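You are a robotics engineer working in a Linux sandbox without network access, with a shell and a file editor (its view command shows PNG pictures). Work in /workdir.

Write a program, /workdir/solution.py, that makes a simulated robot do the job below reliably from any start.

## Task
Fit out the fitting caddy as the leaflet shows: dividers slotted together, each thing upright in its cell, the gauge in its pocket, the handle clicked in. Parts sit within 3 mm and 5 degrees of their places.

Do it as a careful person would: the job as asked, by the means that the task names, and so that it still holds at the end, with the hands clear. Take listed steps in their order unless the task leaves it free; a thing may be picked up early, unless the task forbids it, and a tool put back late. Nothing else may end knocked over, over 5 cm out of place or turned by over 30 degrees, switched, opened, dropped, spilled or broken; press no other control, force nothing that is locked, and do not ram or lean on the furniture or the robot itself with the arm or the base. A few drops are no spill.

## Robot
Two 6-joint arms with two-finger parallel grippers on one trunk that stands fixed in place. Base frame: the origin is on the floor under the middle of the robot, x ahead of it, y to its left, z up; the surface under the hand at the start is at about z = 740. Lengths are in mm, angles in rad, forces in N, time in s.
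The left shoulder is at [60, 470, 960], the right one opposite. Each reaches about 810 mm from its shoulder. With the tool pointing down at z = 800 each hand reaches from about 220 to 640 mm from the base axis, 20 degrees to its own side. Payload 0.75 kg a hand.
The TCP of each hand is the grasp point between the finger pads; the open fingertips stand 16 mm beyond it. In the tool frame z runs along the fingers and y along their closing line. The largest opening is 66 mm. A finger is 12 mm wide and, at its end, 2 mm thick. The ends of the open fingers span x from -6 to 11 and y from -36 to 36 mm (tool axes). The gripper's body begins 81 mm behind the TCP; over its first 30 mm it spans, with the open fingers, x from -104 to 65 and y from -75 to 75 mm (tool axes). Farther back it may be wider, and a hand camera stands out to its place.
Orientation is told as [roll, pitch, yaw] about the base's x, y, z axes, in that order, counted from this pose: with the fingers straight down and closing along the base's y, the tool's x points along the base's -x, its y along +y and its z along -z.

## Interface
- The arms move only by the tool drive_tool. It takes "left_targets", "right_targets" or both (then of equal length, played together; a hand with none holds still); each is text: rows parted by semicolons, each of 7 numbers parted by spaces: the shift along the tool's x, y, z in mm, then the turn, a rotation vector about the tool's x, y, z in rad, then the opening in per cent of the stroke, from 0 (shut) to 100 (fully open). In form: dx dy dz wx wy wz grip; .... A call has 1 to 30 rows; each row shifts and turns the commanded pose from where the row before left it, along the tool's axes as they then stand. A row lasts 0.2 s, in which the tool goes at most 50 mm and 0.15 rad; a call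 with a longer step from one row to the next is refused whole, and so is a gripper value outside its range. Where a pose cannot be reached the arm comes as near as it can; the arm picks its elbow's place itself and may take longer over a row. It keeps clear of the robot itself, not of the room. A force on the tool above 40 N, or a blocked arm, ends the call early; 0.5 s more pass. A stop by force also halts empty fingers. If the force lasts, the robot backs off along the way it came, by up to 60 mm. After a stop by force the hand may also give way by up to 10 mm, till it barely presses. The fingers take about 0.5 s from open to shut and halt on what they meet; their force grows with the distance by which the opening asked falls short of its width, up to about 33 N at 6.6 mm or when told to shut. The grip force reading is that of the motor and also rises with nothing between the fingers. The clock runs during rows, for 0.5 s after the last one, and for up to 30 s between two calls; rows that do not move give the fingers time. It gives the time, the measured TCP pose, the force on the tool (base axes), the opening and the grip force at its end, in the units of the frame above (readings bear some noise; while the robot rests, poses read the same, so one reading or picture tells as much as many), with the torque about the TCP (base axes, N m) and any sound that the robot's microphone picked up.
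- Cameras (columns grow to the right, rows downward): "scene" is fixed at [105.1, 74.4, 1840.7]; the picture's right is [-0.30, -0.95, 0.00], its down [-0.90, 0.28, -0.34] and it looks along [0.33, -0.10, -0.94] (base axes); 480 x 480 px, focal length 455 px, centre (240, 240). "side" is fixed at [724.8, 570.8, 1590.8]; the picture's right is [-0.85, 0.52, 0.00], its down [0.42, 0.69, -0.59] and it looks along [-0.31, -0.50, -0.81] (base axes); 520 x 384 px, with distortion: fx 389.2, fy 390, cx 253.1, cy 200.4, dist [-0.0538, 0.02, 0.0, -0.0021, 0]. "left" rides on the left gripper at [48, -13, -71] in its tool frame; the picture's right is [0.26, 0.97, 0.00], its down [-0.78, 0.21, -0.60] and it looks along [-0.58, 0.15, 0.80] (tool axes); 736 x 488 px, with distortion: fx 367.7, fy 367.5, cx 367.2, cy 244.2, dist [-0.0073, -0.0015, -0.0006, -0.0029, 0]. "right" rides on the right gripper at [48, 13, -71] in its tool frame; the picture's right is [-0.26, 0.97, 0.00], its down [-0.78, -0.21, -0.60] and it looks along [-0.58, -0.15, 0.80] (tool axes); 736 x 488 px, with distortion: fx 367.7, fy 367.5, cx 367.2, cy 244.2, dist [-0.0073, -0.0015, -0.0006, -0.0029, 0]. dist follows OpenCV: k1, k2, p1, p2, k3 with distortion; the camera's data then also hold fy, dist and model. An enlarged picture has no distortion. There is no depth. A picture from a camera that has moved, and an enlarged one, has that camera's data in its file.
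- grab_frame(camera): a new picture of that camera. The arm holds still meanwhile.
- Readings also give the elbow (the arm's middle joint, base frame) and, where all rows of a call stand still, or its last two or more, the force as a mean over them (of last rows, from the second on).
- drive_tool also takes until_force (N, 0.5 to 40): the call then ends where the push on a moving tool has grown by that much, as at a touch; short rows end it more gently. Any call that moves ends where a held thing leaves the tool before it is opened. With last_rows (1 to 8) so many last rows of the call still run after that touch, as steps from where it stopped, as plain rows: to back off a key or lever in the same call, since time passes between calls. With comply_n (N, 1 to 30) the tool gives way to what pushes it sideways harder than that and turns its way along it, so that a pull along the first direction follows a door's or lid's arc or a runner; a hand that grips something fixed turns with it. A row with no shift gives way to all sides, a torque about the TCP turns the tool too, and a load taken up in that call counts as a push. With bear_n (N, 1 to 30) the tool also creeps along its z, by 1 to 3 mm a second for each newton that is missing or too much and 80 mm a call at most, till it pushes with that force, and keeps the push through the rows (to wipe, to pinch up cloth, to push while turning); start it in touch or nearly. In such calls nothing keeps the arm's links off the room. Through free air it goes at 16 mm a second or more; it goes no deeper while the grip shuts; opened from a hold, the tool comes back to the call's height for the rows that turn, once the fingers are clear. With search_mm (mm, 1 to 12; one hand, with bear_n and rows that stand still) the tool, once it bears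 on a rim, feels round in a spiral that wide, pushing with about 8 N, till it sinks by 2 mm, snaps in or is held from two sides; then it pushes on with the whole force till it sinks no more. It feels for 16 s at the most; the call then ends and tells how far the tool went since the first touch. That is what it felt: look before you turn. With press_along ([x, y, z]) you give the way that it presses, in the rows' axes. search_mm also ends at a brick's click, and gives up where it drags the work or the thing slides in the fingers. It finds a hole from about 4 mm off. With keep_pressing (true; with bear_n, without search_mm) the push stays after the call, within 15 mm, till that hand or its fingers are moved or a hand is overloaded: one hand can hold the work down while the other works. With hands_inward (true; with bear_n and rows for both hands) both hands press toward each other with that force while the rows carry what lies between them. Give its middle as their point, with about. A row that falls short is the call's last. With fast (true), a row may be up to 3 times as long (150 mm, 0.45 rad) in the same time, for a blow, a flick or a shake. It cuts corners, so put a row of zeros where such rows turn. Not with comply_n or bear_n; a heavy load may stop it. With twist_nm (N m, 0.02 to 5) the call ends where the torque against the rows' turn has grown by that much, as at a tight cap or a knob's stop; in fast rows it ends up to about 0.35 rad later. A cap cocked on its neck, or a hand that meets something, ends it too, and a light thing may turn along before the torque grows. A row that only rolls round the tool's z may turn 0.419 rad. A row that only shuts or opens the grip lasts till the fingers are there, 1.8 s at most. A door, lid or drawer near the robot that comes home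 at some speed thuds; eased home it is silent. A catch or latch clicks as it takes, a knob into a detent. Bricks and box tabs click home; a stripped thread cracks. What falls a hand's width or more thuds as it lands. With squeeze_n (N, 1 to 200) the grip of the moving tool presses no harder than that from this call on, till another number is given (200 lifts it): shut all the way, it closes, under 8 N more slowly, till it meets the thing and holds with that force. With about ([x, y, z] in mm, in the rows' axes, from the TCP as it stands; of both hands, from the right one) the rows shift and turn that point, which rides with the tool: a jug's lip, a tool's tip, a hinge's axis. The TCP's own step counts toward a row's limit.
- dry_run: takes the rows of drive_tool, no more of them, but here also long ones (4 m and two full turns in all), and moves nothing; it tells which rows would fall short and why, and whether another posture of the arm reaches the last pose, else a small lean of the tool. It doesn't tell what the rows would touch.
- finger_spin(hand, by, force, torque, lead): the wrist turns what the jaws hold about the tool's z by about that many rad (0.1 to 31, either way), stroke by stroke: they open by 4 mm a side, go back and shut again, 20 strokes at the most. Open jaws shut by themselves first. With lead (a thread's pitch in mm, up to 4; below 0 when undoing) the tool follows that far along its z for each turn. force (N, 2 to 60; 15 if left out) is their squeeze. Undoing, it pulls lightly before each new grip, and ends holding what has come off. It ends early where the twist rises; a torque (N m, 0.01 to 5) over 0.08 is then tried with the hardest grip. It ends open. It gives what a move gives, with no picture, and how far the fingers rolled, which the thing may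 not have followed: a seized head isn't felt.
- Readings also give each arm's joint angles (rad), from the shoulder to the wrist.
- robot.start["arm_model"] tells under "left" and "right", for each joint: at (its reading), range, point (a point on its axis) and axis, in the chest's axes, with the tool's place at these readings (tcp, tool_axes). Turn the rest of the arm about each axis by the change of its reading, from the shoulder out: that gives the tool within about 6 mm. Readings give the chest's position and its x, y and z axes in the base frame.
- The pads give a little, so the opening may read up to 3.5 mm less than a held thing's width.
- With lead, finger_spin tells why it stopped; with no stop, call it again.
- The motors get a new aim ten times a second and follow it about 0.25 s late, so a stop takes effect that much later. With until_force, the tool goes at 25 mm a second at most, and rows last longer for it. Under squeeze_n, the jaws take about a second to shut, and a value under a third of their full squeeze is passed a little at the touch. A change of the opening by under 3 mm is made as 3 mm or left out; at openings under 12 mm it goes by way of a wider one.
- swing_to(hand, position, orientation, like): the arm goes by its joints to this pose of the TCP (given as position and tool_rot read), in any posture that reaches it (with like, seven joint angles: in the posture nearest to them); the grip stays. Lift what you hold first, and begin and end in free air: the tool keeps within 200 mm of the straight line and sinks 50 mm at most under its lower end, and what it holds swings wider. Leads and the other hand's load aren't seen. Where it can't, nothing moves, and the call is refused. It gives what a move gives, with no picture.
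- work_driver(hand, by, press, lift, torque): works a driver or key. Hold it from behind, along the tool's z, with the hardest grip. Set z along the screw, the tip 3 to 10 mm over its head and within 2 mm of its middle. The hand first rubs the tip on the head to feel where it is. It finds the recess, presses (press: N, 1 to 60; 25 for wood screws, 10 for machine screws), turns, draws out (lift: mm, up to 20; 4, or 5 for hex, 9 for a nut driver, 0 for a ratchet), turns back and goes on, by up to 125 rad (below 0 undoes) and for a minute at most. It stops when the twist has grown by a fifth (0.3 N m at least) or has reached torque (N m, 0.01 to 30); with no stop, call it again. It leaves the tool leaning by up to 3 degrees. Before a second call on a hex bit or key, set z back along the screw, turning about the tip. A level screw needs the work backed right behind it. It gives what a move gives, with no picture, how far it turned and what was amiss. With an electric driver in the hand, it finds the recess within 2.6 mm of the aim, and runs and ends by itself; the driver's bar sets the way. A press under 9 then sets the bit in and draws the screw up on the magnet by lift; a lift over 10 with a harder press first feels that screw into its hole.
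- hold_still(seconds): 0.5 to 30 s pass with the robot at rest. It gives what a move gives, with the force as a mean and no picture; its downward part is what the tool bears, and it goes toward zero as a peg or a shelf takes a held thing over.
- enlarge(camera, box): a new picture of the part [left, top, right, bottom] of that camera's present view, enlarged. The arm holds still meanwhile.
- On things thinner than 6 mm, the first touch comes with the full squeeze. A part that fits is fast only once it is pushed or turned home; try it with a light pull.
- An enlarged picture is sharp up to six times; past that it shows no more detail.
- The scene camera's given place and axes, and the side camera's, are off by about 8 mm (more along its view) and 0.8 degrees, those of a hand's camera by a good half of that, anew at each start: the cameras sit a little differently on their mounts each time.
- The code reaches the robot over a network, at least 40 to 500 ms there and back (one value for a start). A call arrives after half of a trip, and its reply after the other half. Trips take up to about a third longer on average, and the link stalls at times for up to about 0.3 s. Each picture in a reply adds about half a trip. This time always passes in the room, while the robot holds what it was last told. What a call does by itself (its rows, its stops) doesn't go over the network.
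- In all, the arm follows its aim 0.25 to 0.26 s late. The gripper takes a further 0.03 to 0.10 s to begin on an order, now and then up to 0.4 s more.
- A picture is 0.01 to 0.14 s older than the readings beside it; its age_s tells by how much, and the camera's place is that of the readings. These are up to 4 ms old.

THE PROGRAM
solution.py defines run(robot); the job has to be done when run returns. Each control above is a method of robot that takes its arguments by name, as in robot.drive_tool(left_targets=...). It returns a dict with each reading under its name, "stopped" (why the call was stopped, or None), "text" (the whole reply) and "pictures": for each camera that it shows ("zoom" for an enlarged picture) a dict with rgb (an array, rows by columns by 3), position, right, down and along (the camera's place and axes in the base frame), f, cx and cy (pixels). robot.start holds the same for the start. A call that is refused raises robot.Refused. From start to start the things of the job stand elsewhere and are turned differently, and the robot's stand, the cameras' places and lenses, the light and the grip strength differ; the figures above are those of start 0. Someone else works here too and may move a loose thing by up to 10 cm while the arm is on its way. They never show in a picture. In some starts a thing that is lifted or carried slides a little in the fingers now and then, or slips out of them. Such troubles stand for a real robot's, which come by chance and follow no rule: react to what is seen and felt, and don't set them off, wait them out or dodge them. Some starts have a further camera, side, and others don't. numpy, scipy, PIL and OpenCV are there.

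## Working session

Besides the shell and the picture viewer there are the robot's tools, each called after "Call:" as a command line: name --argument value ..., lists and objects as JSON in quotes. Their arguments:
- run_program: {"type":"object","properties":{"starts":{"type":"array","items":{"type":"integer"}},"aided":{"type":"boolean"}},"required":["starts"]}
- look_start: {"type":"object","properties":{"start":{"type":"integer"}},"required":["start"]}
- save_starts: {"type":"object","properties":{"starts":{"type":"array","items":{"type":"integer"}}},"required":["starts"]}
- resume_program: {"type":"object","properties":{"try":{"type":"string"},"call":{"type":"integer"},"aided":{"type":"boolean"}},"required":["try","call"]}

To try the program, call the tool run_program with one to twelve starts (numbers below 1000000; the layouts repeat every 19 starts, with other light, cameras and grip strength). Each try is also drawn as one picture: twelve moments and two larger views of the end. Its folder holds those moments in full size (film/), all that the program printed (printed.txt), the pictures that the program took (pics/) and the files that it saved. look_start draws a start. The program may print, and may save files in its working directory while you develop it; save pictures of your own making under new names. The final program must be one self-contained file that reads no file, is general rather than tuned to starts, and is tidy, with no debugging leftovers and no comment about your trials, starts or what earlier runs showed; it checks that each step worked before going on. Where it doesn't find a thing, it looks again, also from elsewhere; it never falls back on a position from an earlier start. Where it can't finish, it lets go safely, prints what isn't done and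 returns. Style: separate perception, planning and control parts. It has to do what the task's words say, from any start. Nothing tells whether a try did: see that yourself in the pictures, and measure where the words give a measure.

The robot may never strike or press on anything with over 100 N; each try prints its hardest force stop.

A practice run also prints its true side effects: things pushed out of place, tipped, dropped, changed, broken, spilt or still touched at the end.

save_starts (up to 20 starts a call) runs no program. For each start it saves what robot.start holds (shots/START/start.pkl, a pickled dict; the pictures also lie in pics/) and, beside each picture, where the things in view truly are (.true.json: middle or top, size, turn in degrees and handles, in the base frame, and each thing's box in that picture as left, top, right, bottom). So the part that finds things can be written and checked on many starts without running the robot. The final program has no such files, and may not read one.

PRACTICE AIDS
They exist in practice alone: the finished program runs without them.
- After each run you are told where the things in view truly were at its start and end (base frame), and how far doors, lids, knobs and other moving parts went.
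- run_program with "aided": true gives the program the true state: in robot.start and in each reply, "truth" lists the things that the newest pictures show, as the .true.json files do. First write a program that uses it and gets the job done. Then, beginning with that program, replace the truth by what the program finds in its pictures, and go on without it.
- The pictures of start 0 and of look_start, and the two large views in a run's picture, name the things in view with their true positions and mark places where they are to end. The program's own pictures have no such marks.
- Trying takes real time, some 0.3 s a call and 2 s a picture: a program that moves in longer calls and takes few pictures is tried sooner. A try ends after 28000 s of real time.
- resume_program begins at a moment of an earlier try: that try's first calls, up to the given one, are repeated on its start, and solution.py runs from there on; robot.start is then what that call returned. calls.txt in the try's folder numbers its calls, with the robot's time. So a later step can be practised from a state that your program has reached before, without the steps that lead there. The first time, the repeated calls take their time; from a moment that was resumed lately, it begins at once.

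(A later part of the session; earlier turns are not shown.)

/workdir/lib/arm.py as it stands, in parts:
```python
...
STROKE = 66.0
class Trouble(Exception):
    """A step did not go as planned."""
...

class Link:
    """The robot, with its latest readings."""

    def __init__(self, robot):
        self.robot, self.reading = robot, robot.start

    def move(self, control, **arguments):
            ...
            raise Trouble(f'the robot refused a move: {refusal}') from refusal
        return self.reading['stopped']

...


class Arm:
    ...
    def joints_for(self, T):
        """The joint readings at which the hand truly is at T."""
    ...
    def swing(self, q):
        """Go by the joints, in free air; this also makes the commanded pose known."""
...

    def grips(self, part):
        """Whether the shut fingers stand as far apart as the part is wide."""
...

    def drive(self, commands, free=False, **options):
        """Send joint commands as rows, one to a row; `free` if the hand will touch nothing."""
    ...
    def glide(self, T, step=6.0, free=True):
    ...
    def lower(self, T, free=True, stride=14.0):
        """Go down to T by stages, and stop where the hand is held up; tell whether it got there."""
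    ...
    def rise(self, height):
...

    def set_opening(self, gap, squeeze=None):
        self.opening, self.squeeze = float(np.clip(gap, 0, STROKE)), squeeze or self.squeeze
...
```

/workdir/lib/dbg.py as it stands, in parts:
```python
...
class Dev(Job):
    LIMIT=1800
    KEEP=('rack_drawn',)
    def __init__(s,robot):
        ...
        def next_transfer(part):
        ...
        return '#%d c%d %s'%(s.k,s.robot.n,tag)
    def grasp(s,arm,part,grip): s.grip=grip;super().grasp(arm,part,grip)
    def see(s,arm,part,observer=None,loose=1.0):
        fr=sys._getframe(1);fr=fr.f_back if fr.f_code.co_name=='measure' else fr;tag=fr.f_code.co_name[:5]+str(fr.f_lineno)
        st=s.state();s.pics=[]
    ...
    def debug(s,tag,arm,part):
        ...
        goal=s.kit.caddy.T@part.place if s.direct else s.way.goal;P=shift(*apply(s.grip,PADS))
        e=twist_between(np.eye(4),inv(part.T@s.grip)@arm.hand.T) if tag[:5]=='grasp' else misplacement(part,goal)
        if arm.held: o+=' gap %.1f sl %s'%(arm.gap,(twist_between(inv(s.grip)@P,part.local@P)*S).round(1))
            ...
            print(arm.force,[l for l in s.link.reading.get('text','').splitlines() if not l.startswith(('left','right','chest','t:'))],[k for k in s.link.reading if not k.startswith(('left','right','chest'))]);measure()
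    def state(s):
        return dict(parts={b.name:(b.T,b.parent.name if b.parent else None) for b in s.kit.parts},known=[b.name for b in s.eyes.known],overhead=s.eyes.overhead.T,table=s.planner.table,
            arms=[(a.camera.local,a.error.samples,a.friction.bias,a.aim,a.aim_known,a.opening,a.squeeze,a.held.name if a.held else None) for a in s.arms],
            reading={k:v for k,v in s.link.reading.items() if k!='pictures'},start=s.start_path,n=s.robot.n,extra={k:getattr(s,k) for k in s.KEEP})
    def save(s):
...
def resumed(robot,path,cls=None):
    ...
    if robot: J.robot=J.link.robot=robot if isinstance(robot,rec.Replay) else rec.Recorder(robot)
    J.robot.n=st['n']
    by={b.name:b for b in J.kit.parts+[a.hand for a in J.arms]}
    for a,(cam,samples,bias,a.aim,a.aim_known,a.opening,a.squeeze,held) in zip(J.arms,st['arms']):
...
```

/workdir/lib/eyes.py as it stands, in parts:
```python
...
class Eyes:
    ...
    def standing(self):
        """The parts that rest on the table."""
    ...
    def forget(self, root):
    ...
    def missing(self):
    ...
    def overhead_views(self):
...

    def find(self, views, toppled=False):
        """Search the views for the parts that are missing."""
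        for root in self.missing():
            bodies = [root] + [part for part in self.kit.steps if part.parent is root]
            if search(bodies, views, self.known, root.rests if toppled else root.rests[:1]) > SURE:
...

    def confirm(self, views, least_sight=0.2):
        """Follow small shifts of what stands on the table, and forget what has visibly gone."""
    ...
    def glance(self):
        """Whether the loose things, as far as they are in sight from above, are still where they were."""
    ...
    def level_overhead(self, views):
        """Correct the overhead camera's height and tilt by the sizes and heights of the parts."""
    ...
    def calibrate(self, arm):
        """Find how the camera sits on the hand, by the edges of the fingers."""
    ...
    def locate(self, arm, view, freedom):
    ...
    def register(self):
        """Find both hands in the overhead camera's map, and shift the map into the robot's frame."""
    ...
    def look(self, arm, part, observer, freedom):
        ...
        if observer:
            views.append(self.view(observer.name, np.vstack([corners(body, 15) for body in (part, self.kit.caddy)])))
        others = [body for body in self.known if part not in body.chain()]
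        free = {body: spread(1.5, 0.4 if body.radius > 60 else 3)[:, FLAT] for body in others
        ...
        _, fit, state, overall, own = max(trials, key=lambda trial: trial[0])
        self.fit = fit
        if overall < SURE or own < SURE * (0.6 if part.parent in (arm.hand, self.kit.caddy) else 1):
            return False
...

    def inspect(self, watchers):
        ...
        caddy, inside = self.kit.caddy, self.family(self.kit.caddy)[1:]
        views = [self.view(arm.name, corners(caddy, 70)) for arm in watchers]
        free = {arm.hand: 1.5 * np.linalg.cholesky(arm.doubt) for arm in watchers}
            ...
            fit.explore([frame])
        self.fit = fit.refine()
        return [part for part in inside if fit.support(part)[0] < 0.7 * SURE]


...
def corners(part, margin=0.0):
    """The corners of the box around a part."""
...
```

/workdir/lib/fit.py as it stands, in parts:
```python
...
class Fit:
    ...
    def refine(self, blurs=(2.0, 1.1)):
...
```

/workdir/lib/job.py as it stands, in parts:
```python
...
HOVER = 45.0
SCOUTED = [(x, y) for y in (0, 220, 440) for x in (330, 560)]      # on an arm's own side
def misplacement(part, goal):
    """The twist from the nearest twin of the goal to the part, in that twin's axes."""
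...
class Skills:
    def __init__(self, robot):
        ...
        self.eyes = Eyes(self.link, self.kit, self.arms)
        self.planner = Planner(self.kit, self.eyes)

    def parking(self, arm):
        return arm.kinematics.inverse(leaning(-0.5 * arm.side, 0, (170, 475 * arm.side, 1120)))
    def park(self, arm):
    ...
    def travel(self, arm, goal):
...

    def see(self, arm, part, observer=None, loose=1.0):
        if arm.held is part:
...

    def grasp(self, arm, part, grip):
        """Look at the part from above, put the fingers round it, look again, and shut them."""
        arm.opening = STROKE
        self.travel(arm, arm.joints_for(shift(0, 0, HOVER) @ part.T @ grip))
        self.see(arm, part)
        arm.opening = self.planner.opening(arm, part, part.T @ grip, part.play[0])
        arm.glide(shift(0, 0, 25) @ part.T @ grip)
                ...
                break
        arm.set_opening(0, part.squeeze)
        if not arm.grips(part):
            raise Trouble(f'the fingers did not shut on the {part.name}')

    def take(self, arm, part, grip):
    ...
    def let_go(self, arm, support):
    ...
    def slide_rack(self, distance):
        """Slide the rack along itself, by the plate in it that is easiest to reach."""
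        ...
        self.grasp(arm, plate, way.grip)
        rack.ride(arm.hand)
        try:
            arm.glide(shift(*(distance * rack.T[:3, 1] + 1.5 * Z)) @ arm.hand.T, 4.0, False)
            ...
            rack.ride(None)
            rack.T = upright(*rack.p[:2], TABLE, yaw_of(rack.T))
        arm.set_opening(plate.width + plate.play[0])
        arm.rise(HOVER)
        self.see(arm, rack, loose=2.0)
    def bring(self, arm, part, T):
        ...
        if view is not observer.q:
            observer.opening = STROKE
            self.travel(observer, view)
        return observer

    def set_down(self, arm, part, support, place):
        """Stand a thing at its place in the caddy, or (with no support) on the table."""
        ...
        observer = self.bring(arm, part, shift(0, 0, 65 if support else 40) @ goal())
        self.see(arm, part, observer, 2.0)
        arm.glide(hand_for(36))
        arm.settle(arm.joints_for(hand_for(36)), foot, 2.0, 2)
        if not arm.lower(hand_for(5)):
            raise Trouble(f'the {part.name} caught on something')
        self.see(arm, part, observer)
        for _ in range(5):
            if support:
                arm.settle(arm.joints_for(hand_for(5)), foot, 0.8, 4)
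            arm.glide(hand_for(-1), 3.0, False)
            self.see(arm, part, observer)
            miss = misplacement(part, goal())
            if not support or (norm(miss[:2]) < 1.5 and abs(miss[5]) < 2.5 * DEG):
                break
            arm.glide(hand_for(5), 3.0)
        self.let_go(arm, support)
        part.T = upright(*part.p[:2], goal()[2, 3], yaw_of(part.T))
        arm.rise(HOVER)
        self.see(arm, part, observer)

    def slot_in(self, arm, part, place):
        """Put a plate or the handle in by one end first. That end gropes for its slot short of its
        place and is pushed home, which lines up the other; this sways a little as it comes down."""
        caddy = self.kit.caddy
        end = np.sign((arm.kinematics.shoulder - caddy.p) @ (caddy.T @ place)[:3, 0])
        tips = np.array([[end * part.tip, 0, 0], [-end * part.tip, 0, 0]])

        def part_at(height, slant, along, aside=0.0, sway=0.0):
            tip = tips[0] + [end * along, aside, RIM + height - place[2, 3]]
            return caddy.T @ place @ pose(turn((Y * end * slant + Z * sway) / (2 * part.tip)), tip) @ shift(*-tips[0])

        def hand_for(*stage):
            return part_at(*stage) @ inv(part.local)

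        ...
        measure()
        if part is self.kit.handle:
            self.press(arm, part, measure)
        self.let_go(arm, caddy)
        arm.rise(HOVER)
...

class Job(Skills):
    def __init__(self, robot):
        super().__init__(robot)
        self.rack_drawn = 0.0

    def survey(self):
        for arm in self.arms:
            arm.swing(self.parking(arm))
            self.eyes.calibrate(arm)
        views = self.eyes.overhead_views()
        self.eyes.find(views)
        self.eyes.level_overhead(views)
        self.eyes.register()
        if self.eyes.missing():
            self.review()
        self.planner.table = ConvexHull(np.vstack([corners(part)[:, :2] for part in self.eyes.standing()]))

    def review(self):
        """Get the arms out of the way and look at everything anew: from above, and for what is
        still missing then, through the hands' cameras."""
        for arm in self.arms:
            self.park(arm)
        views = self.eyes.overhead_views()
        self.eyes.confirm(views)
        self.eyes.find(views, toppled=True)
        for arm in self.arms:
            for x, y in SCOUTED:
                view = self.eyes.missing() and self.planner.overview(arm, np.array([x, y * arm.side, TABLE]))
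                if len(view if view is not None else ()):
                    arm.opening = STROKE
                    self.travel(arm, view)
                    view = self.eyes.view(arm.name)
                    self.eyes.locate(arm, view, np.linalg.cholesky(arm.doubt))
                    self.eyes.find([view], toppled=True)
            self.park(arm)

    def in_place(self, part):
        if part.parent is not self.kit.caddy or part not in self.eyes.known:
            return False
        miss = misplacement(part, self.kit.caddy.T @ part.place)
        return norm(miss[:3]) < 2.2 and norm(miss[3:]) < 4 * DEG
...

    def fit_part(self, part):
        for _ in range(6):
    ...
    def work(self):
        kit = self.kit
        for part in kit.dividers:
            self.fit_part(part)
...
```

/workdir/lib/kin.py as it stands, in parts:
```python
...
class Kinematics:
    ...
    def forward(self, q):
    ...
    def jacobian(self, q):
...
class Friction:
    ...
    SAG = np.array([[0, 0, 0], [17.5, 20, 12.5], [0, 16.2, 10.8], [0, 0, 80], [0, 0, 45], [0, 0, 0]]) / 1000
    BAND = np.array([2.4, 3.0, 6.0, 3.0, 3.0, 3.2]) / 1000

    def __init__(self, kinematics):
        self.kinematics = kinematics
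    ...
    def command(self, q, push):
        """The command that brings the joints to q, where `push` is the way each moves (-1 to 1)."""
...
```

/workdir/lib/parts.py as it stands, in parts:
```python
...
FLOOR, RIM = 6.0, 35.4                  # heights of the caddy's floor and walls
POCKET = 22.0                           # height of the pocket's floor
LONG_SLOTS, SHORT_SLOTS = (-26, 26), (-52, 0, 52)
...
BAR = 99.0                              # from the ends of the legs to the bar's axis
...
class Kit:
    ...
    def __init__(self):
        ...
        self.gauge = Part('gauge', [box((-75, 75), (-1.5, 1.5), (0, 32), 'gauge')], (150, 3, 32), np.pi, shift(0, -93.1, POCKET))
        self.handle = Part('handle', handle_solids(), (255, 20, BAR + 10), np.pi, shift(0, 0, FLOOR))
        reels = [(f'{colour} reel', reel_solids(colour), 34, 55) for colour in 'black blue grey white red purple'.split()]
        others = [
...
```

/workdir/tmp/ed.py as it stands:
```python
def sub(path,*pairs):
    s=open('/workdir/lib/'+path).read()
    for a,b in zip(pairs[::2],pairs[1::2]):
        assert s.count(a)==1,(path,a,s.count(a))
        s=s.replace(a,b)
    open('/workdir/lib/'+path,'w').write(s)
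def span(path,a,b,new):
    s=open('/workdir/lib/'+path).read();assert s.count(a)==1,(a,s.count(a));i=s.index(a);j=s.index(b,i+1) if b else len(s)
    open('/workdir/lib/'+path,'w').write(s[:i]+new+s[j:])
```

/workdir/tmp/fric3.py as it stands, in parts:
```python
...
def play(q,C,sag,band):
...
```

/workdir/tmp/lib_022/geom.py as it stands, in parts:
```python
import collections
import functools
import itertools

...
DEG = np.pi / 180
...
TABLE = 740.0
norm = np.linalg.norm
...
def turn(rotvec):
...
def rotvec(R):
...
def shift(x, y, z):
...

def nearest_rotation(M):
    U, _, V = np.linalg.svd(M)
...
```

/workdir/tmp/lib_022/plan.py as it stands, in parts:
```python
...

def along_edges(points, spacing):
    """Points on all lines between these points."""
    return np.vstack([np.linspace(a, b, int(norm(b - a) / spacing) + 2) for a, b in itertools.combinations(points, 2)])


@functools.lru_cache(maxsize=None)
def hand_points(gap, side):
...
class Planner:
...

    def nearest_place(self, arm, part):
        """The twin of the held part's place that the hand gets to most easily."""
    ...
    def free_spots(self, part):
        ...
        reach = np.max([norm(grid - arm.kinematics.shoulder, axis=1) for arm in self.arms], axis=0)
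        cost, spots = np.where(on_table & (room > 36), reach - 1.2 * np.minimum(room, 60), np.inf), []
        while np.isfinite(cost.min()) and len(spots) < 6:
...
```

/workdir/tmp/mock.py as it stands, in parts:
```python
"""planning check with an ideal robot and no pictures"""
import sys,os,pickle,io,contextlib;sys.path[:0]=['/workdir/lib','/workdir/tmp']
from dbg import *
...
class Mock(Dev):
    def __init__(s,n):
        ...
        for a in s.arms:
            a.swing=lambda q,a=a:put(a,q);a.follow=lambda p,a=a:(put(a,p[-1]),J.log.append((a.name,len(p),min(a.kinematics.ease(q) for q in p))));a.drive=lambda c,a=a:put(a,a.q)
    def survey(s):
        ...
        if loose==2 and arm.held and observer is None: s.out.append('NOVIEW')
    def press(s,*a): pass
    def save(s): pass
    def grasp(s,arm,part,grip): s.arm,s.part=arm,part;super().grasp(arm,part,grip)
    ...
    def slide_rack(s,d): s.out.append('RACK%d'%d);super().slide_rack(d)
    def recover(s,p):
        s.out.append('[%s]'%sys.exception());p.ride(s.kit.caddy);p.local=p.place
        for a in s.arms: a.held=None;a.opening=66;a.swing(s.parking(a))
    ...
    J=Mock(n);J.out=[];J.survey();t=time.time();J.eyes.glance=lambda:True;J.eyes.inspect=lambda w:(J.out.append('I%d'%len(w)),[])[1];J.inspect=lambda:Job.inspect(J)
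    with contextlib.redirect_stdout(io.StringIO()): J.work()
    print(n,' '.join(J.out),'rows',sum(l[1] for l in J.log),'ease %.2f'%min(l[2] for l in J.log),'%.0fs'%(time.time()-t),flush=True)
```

```bash
cd /workdir; rm -rf tmp/lib_025; cp -r lib tmp/lib_025; cat > tmp/e1.py <<'EOF'
import sys;sys.path.insert(0,'/workdir/tmp')
from ed import *
sub('parts.py',"np.pi, shift(0, 0, FLOOR))\n        reels","np.pi, shift(0, 0, SEAT))\n        reels",
 "POCKET = 22.0                           # height of the pocket's floor","POCKET, SEAT = 22.0, 11.7               # heights of the floors of the pocket and of the sockets")
sub('geom.py',"import collections\n","import collections\nimport contextlib\n")
sub('arm.py','''    """The robot, with its latest readings."""

    def __init__(self, robot):
        self.robot, self.reading = robot, robot.start
''','''    """The robot, with its latest readings, and whether it has heard a catch take."""

    def __init__(self, robot):
        self.robot, self.reading = robot, robot.start
        self.clicked = False
''',"        return self.reading['stopped']","        self.clicked |= any(sound in str(self.reading.get('heard')) for sound in ('snap', 'click'))\n        return self.reading['stopped']",
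'''    def set_opening(self''','''    def press(self, q, force):
        """Bear on what the fingers touch at the joint angles q: each joint gives its share of the force."""
        torques = self.kinematics.jacobian(q)[:3].T @ force / 1000
        self.drive([self.friction.command(q, np.clip(torques, -1, 1)) + torques / self.friction.STIFFNESS] * 3)

    def set_opening(self''')
sub('kin.py',"    BAND = np.array([2.4, 3.0, 6.0, 3.0, 3.0, 3.2]) / 1000\n","    BAND = np.array([2.4, 3.0, 6.0, 3.0, 3.0, 3.2]) / 1000\n    STIFFNESS = np.array([60, 230, 200, 15, 37, 15])        # N m per rad\n")
span('plan.py','    def nearest_place','    def grips(','''    def nearest_twin(self, arm, part, goal):
        """The twin of the goal to which the hand brings the held part most easily."""
        bodies = self.obstacles(arm)
        return min(twins(part, goal), key=lambda T: (self.pose_cost(arm, T @ inv(part.local), part.width + part.play[1], bodies),
                                                     norm(rotvec((inv(part.T) @ T)[:3, :3]))))

    def astride(self, handle):
        """The arm that best presses on the handle's bar, and its pose just above that in the handle's frame."""
        options = [((lean / (25 * DEG)) ** 2 + (roll / (15 * DEG)) ** 2, arm,
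                    twin @ pose(turn(X * roll), BAR * Z) @ leaning(0, lean, 24 * Z))
                   for arm in self.arms for twin in twins(handle, np.eye(4)) for lean in LEANS for roll in (0, 15 * DEG, -15 * DEG)]
        cost, arm, grip = min(((cost + self.pose_cost(arm, handle.T @ grip, STROKE, self.obstacles(arm, handle)), arm, grip)
                               for cost, arm, grip in options), key=lambda option: option[0])
        if np.isinf(cost):
            raise Trouble('the handle is out of reach')
        return arm, grip

''')
sub('plan.py',"on_table & (room > 36), reach","on_table & (room > part.length / 2 + 17), reach")
sub('eyes.py','''    def find(self, views, toppled=False):
        """Search the views for the parts that are missing."""
        for root in self.missing():
''','''    def find(self, roots, views, toppled=False):
        """Search the views for parts that are missing."""
        for root in roots:
''',
'''            views.append(self.view(observer.name, np.vstack([corners(body, 15) for body in (part, self.kit.caddy)])))
''','''            rim = along_edges(corners(self.kit.caddy, 8)[1::2], 30)
            rim = rim[np.argsort(norm(rim - part.p, axis=1))[:len(rim) // 2]]
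            views.append(self.view(observer.name, np.vstack([corners(part, 28), rim])))
''',
"views = [self.view(arm.name, corners(caddy, 70)) for arm in watchers]",
"views = [self.view(arm.name, np.vstack([corners(part, 20) for part in [caddy] + inside])) for arm in watchers]")
sub('plan.py','''def along_edges(points, spacing):
    """Points on all lines between these points."""
    return np.vstack([np.linspace(a, b, int(norm(b - a) / spacing) + 2) for a, b in itertools.combinations(points, 2)])


''','')
sub('geom.py','def nearest_rotation','''def along_edges(points, spacing):
    """Points on all lines between these points."""
    return np.vstack([np.linspace(a, b, int(norm(b - a) / spacing) + 2) for a, b in itertools.combinations(points, 2)])


def nearest_rotation''')
sub('job.py','''    def grasp(self, arm, part, grip):
        """Look at the part from above, put the fingers round it, look again, and shut them."""
        arm.opening = STROKE
        self.travel(arm, arm.joints_for(shift(0, 0, HOVER) @ part.T @ grip))
''','''    def approach(self, arm, part, grip):
        """Look at the part from above, lower the open fingers to it, and look again."""
        self.reach(arm, arm.joints_for(shift(0, 0, HOVER) @ part.T @ grip))
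''','''                break
        arm.set_opening(0, part.squeeze)
''','''                break

    def grasp(self, arm, part, grip):
        self.approach(arm, part, grip)
        arm.set_opening(0, part.squeeze)
''','''    def see(self''','''    def reach(self, arm, goal):
        """Travel with an empty hand, open so that its camera sees."""
        arm.opening = STROKE
        self.travel(arm, goal)

    def see(self''','''            observer.opening = STROKE
            self.travel(observer, view)
''','''            self.reach(observer, view)
''','''        if part is self.kit.handle:
            self.press(arm, part, measure)
''','',
'''        self.see(arm, part, observer, 2.0)


class Job''','''        self.see(arm, part, observer, 2.0)

    def click_in(self):
        """Set the fingertips astride the handle's bar, and press ever harder until it clicks."""
        handle = self.kit.handle
        arm, grip = self.planner.astride(handle)
        self.approach(arm, handle, grip)
        arm.set_opening(handle.width / 2 + 1, handle.squeeze)
        arm.glide(shift(0, 0, -11) @ handle.T @ grip, 2.0, False)
        touch = arm.q
        for force in range(6, 40, 5):
            arm.press(touch, -force * Z)
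            if self.link.clicked:
                break
        arm.press(touch, 0 * Z)
        arm.rise(HOVER)
        if not self.link.clicked:
            raise Trouble('the handle has not clicked')

    def put_aside(self, arm):
        """Let go of the held part on a free spot of the table, or else on what lies under it."""
        part = arm.held
        with contextlib.suppress(Trouble):
            for spot in self.planner.free_spots(part)[:1]:
                self.travel(arm, arm.joints_for(shift(0, 0, HOVER) @ self.planner.nearest_twin(arm, part, spot) @ inv(part.local)))
        with contextlib.suppress(Trouble):
            arm.lower(shift(0, 0, TABLE - part.p[2]) @ arm.hand.T, False)
        self.let_go(arm, None)
        self.eyes.forget(part)
        arm.rise(HOVER)


class Job''')
span('job.py','class Job(Skills):','','''class Job(Skills):
    def __init__(self, robot):
        super().__init__(robot)
        self.rack_drawn = 0.0
        self.troubled = False

    def insist(self, step, done, tries=7):
        """Repeat the step until it is done, and recover from trouble in between; tell whether it is."""
        for _ in range(tries):
            try:
                if self.troubled:
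                    self.recover()
                if done():
                    return True
                step()
            except Hopeless as trouble:
                print(f'Giving up a step: {trouble}.')
                break
            except Trouble as trouble:
                print(f'Trying again: {trouble}.')
                self.troubled = True
        return done()

    def once(self, step):
        """Get through the step once without trouble."""
        passed = []
        return self.insist(lambda: passed.append(step()), lambda: bool(passed), 3)

    def survey(self):
        for arm in self.arms:
            arm.swing(self.parking(arm))
            self.eyes.calibrate(arm)
        views = self.eyes.overhead_views()
        self.eyes.find(self.eyes.missing(), views)
        if not self.eyes.known:
            raise Trouble('nothing is seen on the table')
        self.eyes.level_overhead(views)
        self.eyes.register()

    def review(self):
        """Get the free arms out of the way and look at everything anew from above."""
        for arm in self.arms:
            if not arm.held:
                self.park(arm)
        views = self.eyes.overhead_views()
        self.eyes.confirm(views)
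        self.eyes.find(self.eyes.missing(), views, toppled=True)

    def seek(self, part):
        """Look for a missing part from above, and then through the hands' cameras."""
        self.review()
        for arm, (x, y) in itertools.product(self.arms, SCOUTED):
            if part in self.eyes.known:
                return
            viewpoint = None if arm.held else self.planner.overview(arm, np.array([x, y * arm.side, TABLE]))
            if viewpoint is not None:
                self.reach(arm, viewpoint)
                view = self.eyes.view(arm.name)
                self.eyes.locate(arm, view, np.linalg.cholesky(arm.doubt))
                self.eyes.find(part.chain()[-1:], [view], toppled=True)
        if part not in self.eyes.known:
            raise Hopeless(f'the {part.name} was not found')

    def recover(self):
        """After trouble: get the hands free, and find out where everything is."""
        for arm in self.arms:
            if arm.held is self.kit.handle and self.link.clicked:
                self.let_go(arm, self.kit.caddy)
            if arm.held and not arm.grips(arm.held):
                self.eyes.forget(arm.held)
                arm.held.ride(None)
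                arm.held = None
            if not arm.held and arm.opening < 1:
                arm.set_opening(arm.gap + 10)
            if arm.hand.p[2] < TABLE + 160:
                arm.rise(min(HOVER, TABLE + 170 - arm.hand.p[2]))
        self.troubled = False
        self.review()

    def seated(self, part):
        if part.parent is not self.kit.caddy or part not in self.eyes.known:
            return False
        miss = misplacement(part, self.kit.caddy.T @ part.place)
        return norm(miss[:3]) < (6 if part is self.kit.handle else 2.2) and norm(miss[3:]) < 4 * DEG

    def in_place(self, part):
        if part is self.kit.handle:
            return part.parent is self.kit.caddy and self.link.clicked
        return self.seated(part)

    def move_part(self, part):
        """One carry: to the part's place, or to a spot from where it gets there better."""
        if part.parent is self.kit.rack:
            distance = self.planner.rack_slide(part)
            if distance:
                self.slide_rack(distance)
        way, direct = self.planner.next_transfer(part)
        if way.arm is None:
            raise Trouble(f'the {part.name} is out of reach')
        part.T, place = way.start, inv(self.kit.caddy.T) @ way.goal
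        self.link.clicked &= part is not self.kit.handle
        self.take(way.arm, part, way.grip)
        if direct:
            self.place(way.arm, part, place)
        else:
            self.set_down(way.arm, part, None, way.goal)

    def place(self, arm, part, place):
        if part in self.kit.things:
            self.set_down(arm, part, self.kit.caddy, place)
        else:
            self.slot_in(arm, part, place)

    def advance(self, part):
        """Do what comes next for this part."""
        caddy = self.kit.caddy
        holder = next((arm for arm in self.arms if arm.held is part), None)
        if caddy not in self.eyes.known or part not in self.eyes.known:
            self.seek(part if caddy in self.eyes.known else caddy)
        elif holder:
            self.place(holder, part, inv(caddy.T) @ self.planner.nearest_twin(holder, part, caddy.T @ part.place))
        elif part is self.kit.handle and self.seated(part):
            self.click_in()
        else:
            if not self.eyes.glance():
                self.review()
            if part in self.eyes.known:
                self.move_part(part)

    def fit(self, parts):
        """Bring the parts to their places, as far as that can be done."""
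        for part in parts:
            self.insist(lambda: self.advance(part), lambda: self.in_place(part))
            for arm in self.arms:
                if arm.held:
                    self.once(lambda: arm.held and self.put_aside(arm))
            if part in self.kit.dividers and not self.in_place(part):
                raise Hopeless('the other parts depend on the dividers')

    def inspect(self):
        """Measure what is in the caddy, with both hands' cameras."""
        watchers = []
        self.withdraw()
        for arm in self.arms:
            viewpoint = self.planner.overview(arm, self.kit.caddy.p + 40 * Z)
            if viewpoint is not None:
                self.reach(arm, viewpoint)
                watchers.append(arm)
        for part in self.eyes.inspect(watchers):
            self.eyes.forget(part)
            part.ride(None)

    def withdraw(self):
        for arm in self.arms:
            self.park(arm)

    def work(self):
        kit = self.kit
        if not self.once(self.survey):
            return
        for part in self.eyes.missing():
            self.insist(lambda: self.seek(part), lambda: part in self.eyes.known, 2)
        self.assemble()

    def assemble(self):
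        kit = self.kit
        self.fit(kit.dividers + kit.things)
        self.once(self.inspect)
        self.fit(kit.dividers + kit.things)
        self.insist(lambda: self.slide_rack(-self.rack_drawn), lambda: abs(self.rack_drawn) < 30, 3)
        self.fit([kit.gauge, kit.handle])
        self.once(self.inspect)
        self.fit(kit.steps)


def run(robot):
    job = Job(robot)
    try:
        job.work()
    except Hopeless as trouble:
        print(f'Stopping: {trouble}.')
    job.once(job.withdraw)
    undone = [part.name for part in job.kit.steps if not job.in_place(part)]
    print(f'Not in place: {", ".join(undone)}.' if undone else 'The caddy is fitted out.')
''')
sub('arm.py','''class Link:''','''class Hopeless(Trouble):
    """Trying again would not help."""


class Link:''')
sub('job.py','''        rack.ride(arm.hand)
        try:''','''        before = rack.p
        rack.ride(arm.hand)
        try:''','''            rack.T = upright(*rack.p[:2], TABLE, yaw_of(rack.T))
''','''            rack.T = upright(*rack.p[:2], TABLE, yaw_of(rack.T))
            self.rack_drawn += (rack.p - before) @ rack.T[:3, 1]
''',"        self.planner = Planner(self.kit, self.eyes)\n","        self.planner = Planner(self.kit, self.eyes)\n        self.rack_drawn = 0.0\n",
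"        self.rack_drawn = 0.0\n        self.troubled","        self.troubled",
"        kit = self.kit\n        if not self.once(self.survey):","        if not self.once(self.survey):",
"        self.eyes.register()\n","        self.eyes.register()\n        self.planner.table = ConvexHull(np.vstack([corners(part)[:, :2] for part in self.eyes.standing()]))\n")
# dev wrappers
sub('dbg.py',"def grasp(s,arm,part,grip): s.grip=grip;super().grasp(arm,part,grip)","def approach(s,arm,part,grip): s.grip=grip;super().approach(arm,part,grip)",
"tag[:5]=='grasp'","tag[:5]=='appro'",
"fr=fr.f_back if fr.f_code.co_name=='measure' else fr;","fr=fr.f_back if fr.f_code.co_name in('measure','see') else fr;")
span('dbg.py',"    def fit_part","    def state",'''    def insist(s,*a):
        n=s.robot.n;r=super().insist(*a)
        if s.robot.n>n: s.save()
        return r
    def seek(s,part):
        s.save();print('SEEK',part.name);super().seek(part)
''')
sub('dbg.py',"KEEP=('rack_drawn',)","KEEP=('rack_drawn','troubled')","n=s.robot.n,extra","n=s.robot.n,clicked=s.link.clicked,extra",
"    J.robot.n=st['n']\n","    J.robot.n=st['n'];J.link.clicked=st.get('clicked',False)\n")
open('/workdir/lib/dbg.py','a').write('''
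def main(robot,path=None,todo=None,cls=None):
    J=resumed(robot,path,cls) if path else (cls or Dev)(robot)
    for a in J.arms:
        def press(q,f,a=a,p=a.press):
            try: p(q,f)
            finally: print('   press',f[2],'force',a.force,'moved',(twist_between(a.kinematics.forward(q),a.read)*S).round(1),'gap',a.gap,J.link.reading.get('heard'))
        a.press=press
    try:
        try: todo(J) if todo else J.assemble() if path else J.work()
        except Hopeless as e: print('Stopping',e)
        J.once(J.withdraw)
    except (Exception,rec.End): print(traceback.format_exc())
    print('UNDONE',[p.name for p in J.kit.steps if not J.in_place(p)],'calls',J.robot.n,'t %.0f real %.0f cpu %.0f'%(J.link.reading['t'],time.time()-J.t0,time.process_time()))
    print('\\n'*1200)
''')
EOF
python tmp/e1.py
cat > build.py <<'EOF'
"""Concatenate the library into a self-contained solution.py"""
import re,sys
out=['"""Fits out the fitting caddy: dividers, things, gauge and handle, guided by the cameras."""\n']
for name in 'geom solids parts fit find kin arm eyes plan job'.split():
    s=open(f'/workdir/lib/{name}.py').read()
    s=re.sub(r'^from \w+ import \*\n','',s)
    s=s.replace('        self.fit = fit\n','').replace('self.fit = fit.refine()','fit.refine()')
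    out.append(s.rstrip('\n')+'\n\n')
open(sys.argv[1] if len(sys.argv)>1 else '/workdir/solution.py','w').write(''.join(out).rstrip('\n')+'\n')
EOF
python - <<'EOF'
s=open('/workdir/tmp/mock.py').read()
s=s.replace("lambda p,a=a:(put","lambda p,f,a=a:(put").replace("a.drive=lambda c,a=a:put(a,a.q)","a.drive=lambda c,f=0,a=a:put(a,a.q);a.press=lambda q,f:setattr(J.link,'clicked',True)")
s=s.replace("def recover(s,p):\n        s.out.append('[%s]'%sys.exception());p.ride","def advance(s,p):\n      try: super().advance(p)\n      except Trouble:\n        s.out.append('[%s]'%sys.exception());p.ride")
s=s.replace("    def press(s,*a): pass\n","    def click_in(s):\n        a,g=s.planner.astride(s.kit.handle);s.out.append('P%s%.0f'%(a.name[0],np.degrees(np.arccos(-g[2,2]))));super().click_in()\n").replace("J.work()","J.assemble()")
open('/workdir/tmp/mock.py','w').write(s)
EOF
export OMP_NUM_THREADS=1; cd tmp; (python mock.py "[0,1,3,5,7,9,11,13,15]" > m1.txt 2>&1 &) ; timeout 550 python mock.py "[2,4,6,8,10,12,14,18]"; cat m1.txt
```

```text
Traceback (most recent call last):
  File "/workdir/tmp/mock.py", line 40, in <module>
    J=Mock(n);J.out=[];J.survey();t=time.time();J.eyes.glance=lambda:True;J.eyes.inspect=lambda w:(J.out.append('I%d'%len(w)),[])[1];J.inspect=lambda:Job.inspect(J)
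                       ~~~~~~~~^^
  File "/workdir/tmp/mock.py", line 18, in survey
    mine=np.array([F[b.name][:2,3] for b in K.plates+K.things[:9]]);tr=np.array([P[norm(P-m,axis=1).argmin()] for m in mine-np.median([m-P[norm(P-m,axis=1).argmin()] for m in mine[6:]],0)])
                                                                                                                                                ~^~
ValueError: operands could not be broadcast together with shapes (0,) (2,) Traceback (most recent call last):
  File "/workdir/tmp/mock.py", line 40, in <module>
    J=Mock(n);J.out=[];J.survey();t=time.time();J.eyes.glance=lambda:True;J.eyes.inspect=lambda w:(J.out.append('I%d'%len(w)),[])[1];J.inspect=lambda:Job.inspect(J)
                       ~~~~~~~~^^
  File "/workdir/tmp/mock.py", line 18, in survey
    mine=np.array([F[b.name][:2,3] for b in K.plates+K.things[:9]]);tr=np.array([P[norm(P-m,axis=1).argmin()] for m in mine-np.median([m-P[norm(P-m,axis=1).argmin()] for m in mine[6:]],0)])
                                                                                                                                                ~^~
ValueError: operands could not be broadcast together with shapes (0,) (2,) 
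```

```bash
cd /workdir; cat tmp/tr.py; ls shots/0 shots/0/pics; ls -la shots/0/pics | head
```

```text
import json,glob,pickle
def truth(n):
    T={}
    for f in glob.glob(f'shots/{n}/pics/*.true.json'):
        for t in json.load(open(f))['things']:
            T[(t['name'],tuple(t.get('centre',t.get('top',[]))))]=t
    return list(T.values())
if __name__=='__main__':
  names={}
  for n in range(19):
    s=pickle.load(open(f'shots/{n}/start.pkl','rb'))
    print(n,list(s['pictures']),s['left_position'],s['right_position'],[ (c,p['rgb'].shape[:2],p['f']) for c,p in s['pictures'].items()], s['pictures']['scene']['position'])
    for t in truth(n):
        names.setdefault(t['name'],[]).append(t['size'])
        if t['name'] in('fitting caddy','hem gauge') or 'divider' in t['name'] or 'handle' in t['name'] or 'leaf' in t['name']:
            print('   ',t['name'],t['centre'],t['yaw'],t['size'],t['foot_top_z'],{k:v for k,v in t.items() if k not in('name','centre','yaw','size','foot_top_z','box','tilt')})
  for k,v in names.items(): print(k,len(v),set(map(tuple,v)))
shots/0:
pics
start.pkl

shots/0/pics:
000_left.json
000_left.png
000_left.true.json
000_right.json
000_right.png
000_right.true.json
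000_scene.json
000_scene.png
000_scene.true.json
000_side.json
000_side.png
000_side.true.json
total 1596
drwxr-xr-x 2 agent agent   4096 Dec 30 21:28 .
drwxr-xr-x 3 agent agent   4096 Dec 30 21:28 ..
-rw-r--r-- 1 agent agent    276 Jan  1  1970 000_left.json
-rw-r--r-- 1 agent agent 509956 Jan  1  1970 000_left.png
-rw-r--r-- 1 agent agent   2504 Jan  1  1970 000_left.true.json
-rw-r--r-- 1 agent agent    279 Jan  1  1970 000_right.json
-rw-r--r-- 1 agent agent 435271 Jan  1  1970 000_right.png
-rw-r--r-- 1 agent agent   2557 Jan  1  1970 000_right.true.json
-rw-r--r-- 1 agent agent    196 Jan  1  1970 000_scene.json
```

```bash
cd /workdir; export OMP_NUM_THREADS=1; (python tmp/mock.py "[0,1,3,5,7,9,11,13,15]" > tmp/m1.txt 2>&1 &) ; timeout 550 python tmp/mock.py "[2,4,6,8,10,12,14,18]"; cat tmp/m1.txt
```

```text
2 l0/1 l0/1 l0/1 l0/1 l-12/2 r>12/5 l28/2 r35/3 r28/2 r21/1 r41/4 r28/2 r12/1 r12/1 r28/5 r21/2 r12/1 r0/1 I2 l0/1 l36/3 Pl0 I2 rows 2653 ease 0.16 22s
4 l0/1 l0/1 l0/1 l0/1 l0/1 r0/0 r12/1 r21/1 r35/4 r12/1 r21/1 r28/4 r>12/4 l0/1 r28/4 r>0/4 l0/1 r>0/4 l0/1 r>0/4 l0/1 I2 l0/1 l26/1 Pl0 I2 rows 3143 ease 0.13 33s
6 l0/1 l0/2 l12/1 l0/1 l0/1 r12/0 r12/1 r28/2 l28/2 r12/1 r21/2 r35/5 r>0/5 l21/2 r28/5 r>0/5 l21/2 r>0/5 l21/2 r>0/5 l21/2 I2 l-12/3 r46/5 Pl0 I2 rows 3314 ease 0.18 34s
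8 l12/2 l21/3 l12/1 l12/3 l28/8 r35/4 r21/2 r12/1 r12/0 r28/2 r21/1 r21/1 r12/1 r21/3 r12/1 r0/1 r0/1 I2 l0/1 r36/3 Pr12 I2 rows 2712 ease 0.05 19s
10 l0/1 l12/2 l0/1 l0/1 l12/2 r>0/4 l21/1 r41/4 r28/2 r12/1 r>0/4 l21/1 r28/3 r21/1 r12/1 r>0/6 l21/3 r28/2 r12/2 r0/1 I2 l0/1 l31/2 Pl0 I2 rows 2963 ease 0.14 29s
12 l0/1 l0/1 l0/1 l0/1 l12/1 r>0/4 l21/1 r>0/4 l21/1 r28/3 r28/2 l41/4 r35/3 r21/2 r12/1 r>0/6 l21/3 r28/2 r-21/2 r0/1 I2 l0/1 l26/2 Pl0 I2 rows 3158 ease 0.10 29s
14 l0/1 l12/6 l0/1 l12/1 l12/3 r>0/4 l12/0 r>0/4 l12/1 r35/4 r28/2 l41/4 r35/4 r28/1 r21/1 r>0/5 l12/2 r28/3 r-21/3 r12/1 I2 l0/1 l32/2 Pl12 I2 rows 3122 ease 0.06 25s
18 l0/1 RACK-45 l0/1 l0/1 l0/1 l0/1 r>0/4 l0/0 l0/0 r35/4 r28/2 r>0/3 l0/0 r>0/3 l0/0 l28/2 r21/1 r>0/4 l0/1 r>0/4 l0/1 r28/3 r12/1 I2 RACK44 l0/1 l15/1 Pl0 I2 rows 3415 ease 0.16 35s
0 l0/1 l12/2 l0/1 l12/2 l21/4 r28/2 r12/1 r12/0 r0/0 r21/1 r12/0 r0/0 r0/1 r12/2 r0/1 r0/1 r0/1 I2 l0/1 l26/1 Pr0 I2 rows 2754 ease 0.14 19s
1 l0/1 RACK-65 l12/2 l0/1 l0/1 l12/2 r41/6 r28/3 r21/1 r12/0 r35/4 r21/1 r21/1 r0/1 r28/6 r21/2 r12/1 r0/1 I2 RACK64 l0/1 l36/3 Pl0 I2 rows 2717 ease 0.12 24s
3 l0/1 l0/1 l0/1 l0/1 l12/2 r>0/3 l0/0 r>21/4 l0/0 r41/4 l28/2 r>12/4 l0/0 r41/4 r28/2 r21/2 r>0/5 l0/1 r28/3 r21/2 r12/1 I2 l0/1 l32/2 Pl0 I2 rows 3352 ease 0.14 33s
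5 l12/2 l28/5 l12/1 l12/3 l28/6 r>0/7 l35/3 r41/4 r28/2 r21/1 r41/5 r28/2 r21/1 r12/1 r28/7 r21/2 r28/3 r0/1 I2 l0/1 l57/9 Pl19 I2 rows 2710 ease 0.11 24s
7 l0/1 l0/1 l0/1 l0/1 l0/1 r>0/3 l0/0 l35/4 l35/4 r28/3 l12/1 r>0/3 l0/0 r35/3 r21/1 r>0/4 l0/1 r>0/4 l0/1 r28/4 r21/2 I2 l0/1 l15/1 Pl0 I2 rows 3331 ease 0.17 34s
9 l0/1 l0/1 l0/1 l0/1 l0/1 r>0/4 l12/0 r>0/4 l0/0 r41/4 r28/2 r>0/4 l12/0 r>0/4 l0/0 r28/2 r28/2 r>12/5 l12/1 r>12/5 l12/1 r-21/4 r12/1 I2 l0/1 l19/1 Pl0 I2 rows 3412 ease 0.20 42s
11 l0/1 l0/1 l0/1 l0/1 l0/1 r>0/3 l0/0 r>0/3 l0/0 r41/4 r28/2 l0/0 r>0/3 l0/0 l12/0 r21/1 r>0/4 l0/1 r35/4 r21/3 r12/1 I2 l0/1 l19/1 Pl0 I2 rows 3227 ease 0.11 30s
```

```bash
cd /workdir; cat > solution.py <<'EOF'
import sys;sys.path.insert(0,'/workdir/lib')
from dbg import *
def run(robot): main(robot,'024_start0/state_78.pkl',lambda J:(J.fit([J.kit.handle]),J.inspect()))
EOF
cat tmp/m1.txt | tail -3
```

```text
9 l0/1 l0/1 l0/1 l0/1 l0/1 r>0/4 l12/0 r>0/4 l0/0 r41/4 r28/2 r>0/4 l12/0 r>0/4 l0/0 r28/2 r28/2 r>12/5 l12/1 r>12/5 l12/1 r-21/4 r12/1 I2 l0/1 l19/1 Pl0 I2 rows 3412 ease 0.20 42s
11 l0/1 l0/1 l0/1 l0/1 l0/1 r>0/3 l0/0 r>0/3 l0/0 r41/4 r28/2 l0/0 r>0/3 l0/0 l12/0 r21/1 r>0/4 l0/1 r35/4 r21/3 r12/1 I2 l0/1 l19/1 Pl0 I2 rows 3227 ease 0.11 30s
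13 l0/2 l12/2 l0/1 l12/2 l21/4 r>0/5 l28/2 r35/3 r21/2 r12/0 r35/4 r21/1 r12/0 r12/1 r28/5 r21/2 r12/1 r12/1 I2 l0/1 r46/6 Pl12 I2 rows 2901 ease 0.12 22s
```

Call:
resume_program --try "024_start0" --call 78

```text
start 0: the program ran to its end; ended at 221 s after 62 calls; force stops 0; side effects: none; picture: runs/026_start0/film.png
truly, at the start (base frame, mm): fitting caddy middle [378.0, -10.0, 758.0], turned -90.0 degrees; long divider middle [398.0, 337.0, 760.0], turned -93.0 degrees; long divider middle [523.0, 330.0, 760.0], turned -93.0 degrees; short divider middle [356.0, 340.0, 760.0], turned -93.0 degrees; short divider middle [440.0, 335.0, 760.0], turned -93.0 degrees; short divider middle [482.0, 332.0, 760.0], turned -93.0 degrees; hem gauge middle [314.0, 342.0, 762.0], turned -93.0 degrees; thread reel middle [357.0, -408.0, 767.0], turned -155.0 degrees; thread reel middle [566.0, -157.0, 767.0], turned -180.0 degrees; thread reel middle [590.0, -393.0, 767.0], turned -130.0 degrees; thread reel middle [293.0, -206.0, 767.0], turned -24.0 degrees; thread reel middle [597.0, -239.0, 767.0], turned -169.0 degrees; thread reel middle [587.0, -326.0, 767.0], turned -128.0 degrees; needle case middle [431.0, -409.0, 768.0], turned -86.0 degrees; button pot middle [450.0, -325.0, 764.0], turned -141.0 degrees; pincushion middle [344.0, -333.0, 765.0], turned 90.0 degrees
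truly, at the end (base frame, mm): fitting caddy middle [378.0, -10.0, 758.0], turned -90.0 degrees; long divider middle [398.0, 337.0, 760.0], turned -93.0 degrees; long divider middle [523.0, 330.0, 760.0], turned -93.0 degrees; short divider middle [356.0, 340.0, 760.0], turned -93.0 degrees; short divider middle [440.0, 335.0, 760.0], turned -93.0 degrees; short divider middle [482.0, 332.0, 760.0], turned -93.0 degrees; hem gauge middle [291.0, -10.0, 778.0], turned -90.0 degrees; thread reel middle [357.0, -408.0, 767.0], turned -155.0 degrees; thread reel middle [566.0, -157.0, 767.0], turned -180.0 degrees; thread reel middle [590.0, -393.0, 767.0], turned -130.0 degrees; thread reel middle [293.0, -206.0, 767.0], turned -24.0 degrees; thread reel middle [597.0, -239.0, 767.0], turned -169.0 degrees; thread reel middle [587.0, -326.0, 767.0], turned -128.0 degrees; needle case middle [431.0, -409.0, 768.0], turned -86.0 degrees; button pot middle [450.0, -325.0, 764.0], turned -141.0 degrees; pincushion middle [344.0, -333.0, 765.0], turned 90.0 degrees
slot_196 sup 0.53/0.53 all 0.56/0.46 gap 20.0 sl [ 0.8 -0.1 -2.8 -1.3  0.  -0. ] [ 0.5 -0.1 11.1  0.2 -0.7  0.1]
  #8 c114 slot_200 sup 0.50/0.54 all 0.56/0.45 gap 20.0 sl [ 0.7 -0.  -2.5 -1.1  0.4 -0. ] [0.7 0.9 0.7 0.2 0.1 0. ]
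  #9 c118 slot_203 sup 0.65/0.52 all 0.59/0.45 [ 0.1  0.7  0.8  0.5  0.2 -0.1]
  #10 c121 appro63 sup 0.65 all 0.61 [ -8.6  -0.7 -44.2   0.2  -0.3   0.3]
  #11 c125 appro70 sup 0.63 all 0.59 [ 0.6  1.1  1.  -0.4 -0.  -0. ]
   press -6.0 force [ 7.4 -9.4 13.9] moved [ 0.   0.2 -0.5  0.1 -0.1 -0. ] gap 10.7 None
   press -11.0 force [ 2.9 -4.9 18.1] moved [-0.7  1.1 -1.4  0.4 -0.4 -0.2] gap 10.7 None
   press -16.0 force [ 2.1 -3.1 21.3] moved [-1.6  1.1 -2.7  0.8 -0.7 -0.8] gap 11.6 snap
   press 0.0 force [-0.2  0.3 -1.7] moved [-0.4 -0.1  2.1  0.2 -0.2 -0.2] gap 10.7 None
  saved at call 132
INSPECT #12 c138  caddy 0.48
   gauge            0.49   95 [ 0.7  0.  -1.1 -0.1 -0.5 -0. ] 
   handle           0.64  214 [-0.   1.  -0.3  0.4  0.2  0.1] 
  saved at call 140
UNDONE ['long divider 1', 'long divider 2', 'short divider 1', 'short divider 2', 'short divider 3', 'black reel', 'blue reel', 'grey reel', 'white reel', 'red reel', 'purple reel', 'needle case', 'button pot', 'pincushion', 'yellow pot', 'chalk box', 'pin pot'] calls 140 t 221 real 113 cpu 9
```

```bash
cd /workdir; cat > solution.py <<'EOF'
import sys;sys.path.insert(0,'/workdir/lib')
from dbg import *
def run(robot): main(robot)
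EOF
sed -i 's/LIMIT=1800/LIMIT=2400/' lib/dbg.py; df -h /workdir | tail -1
```

```text
/dev/vda        252G  3.9G   78G   5% /
```

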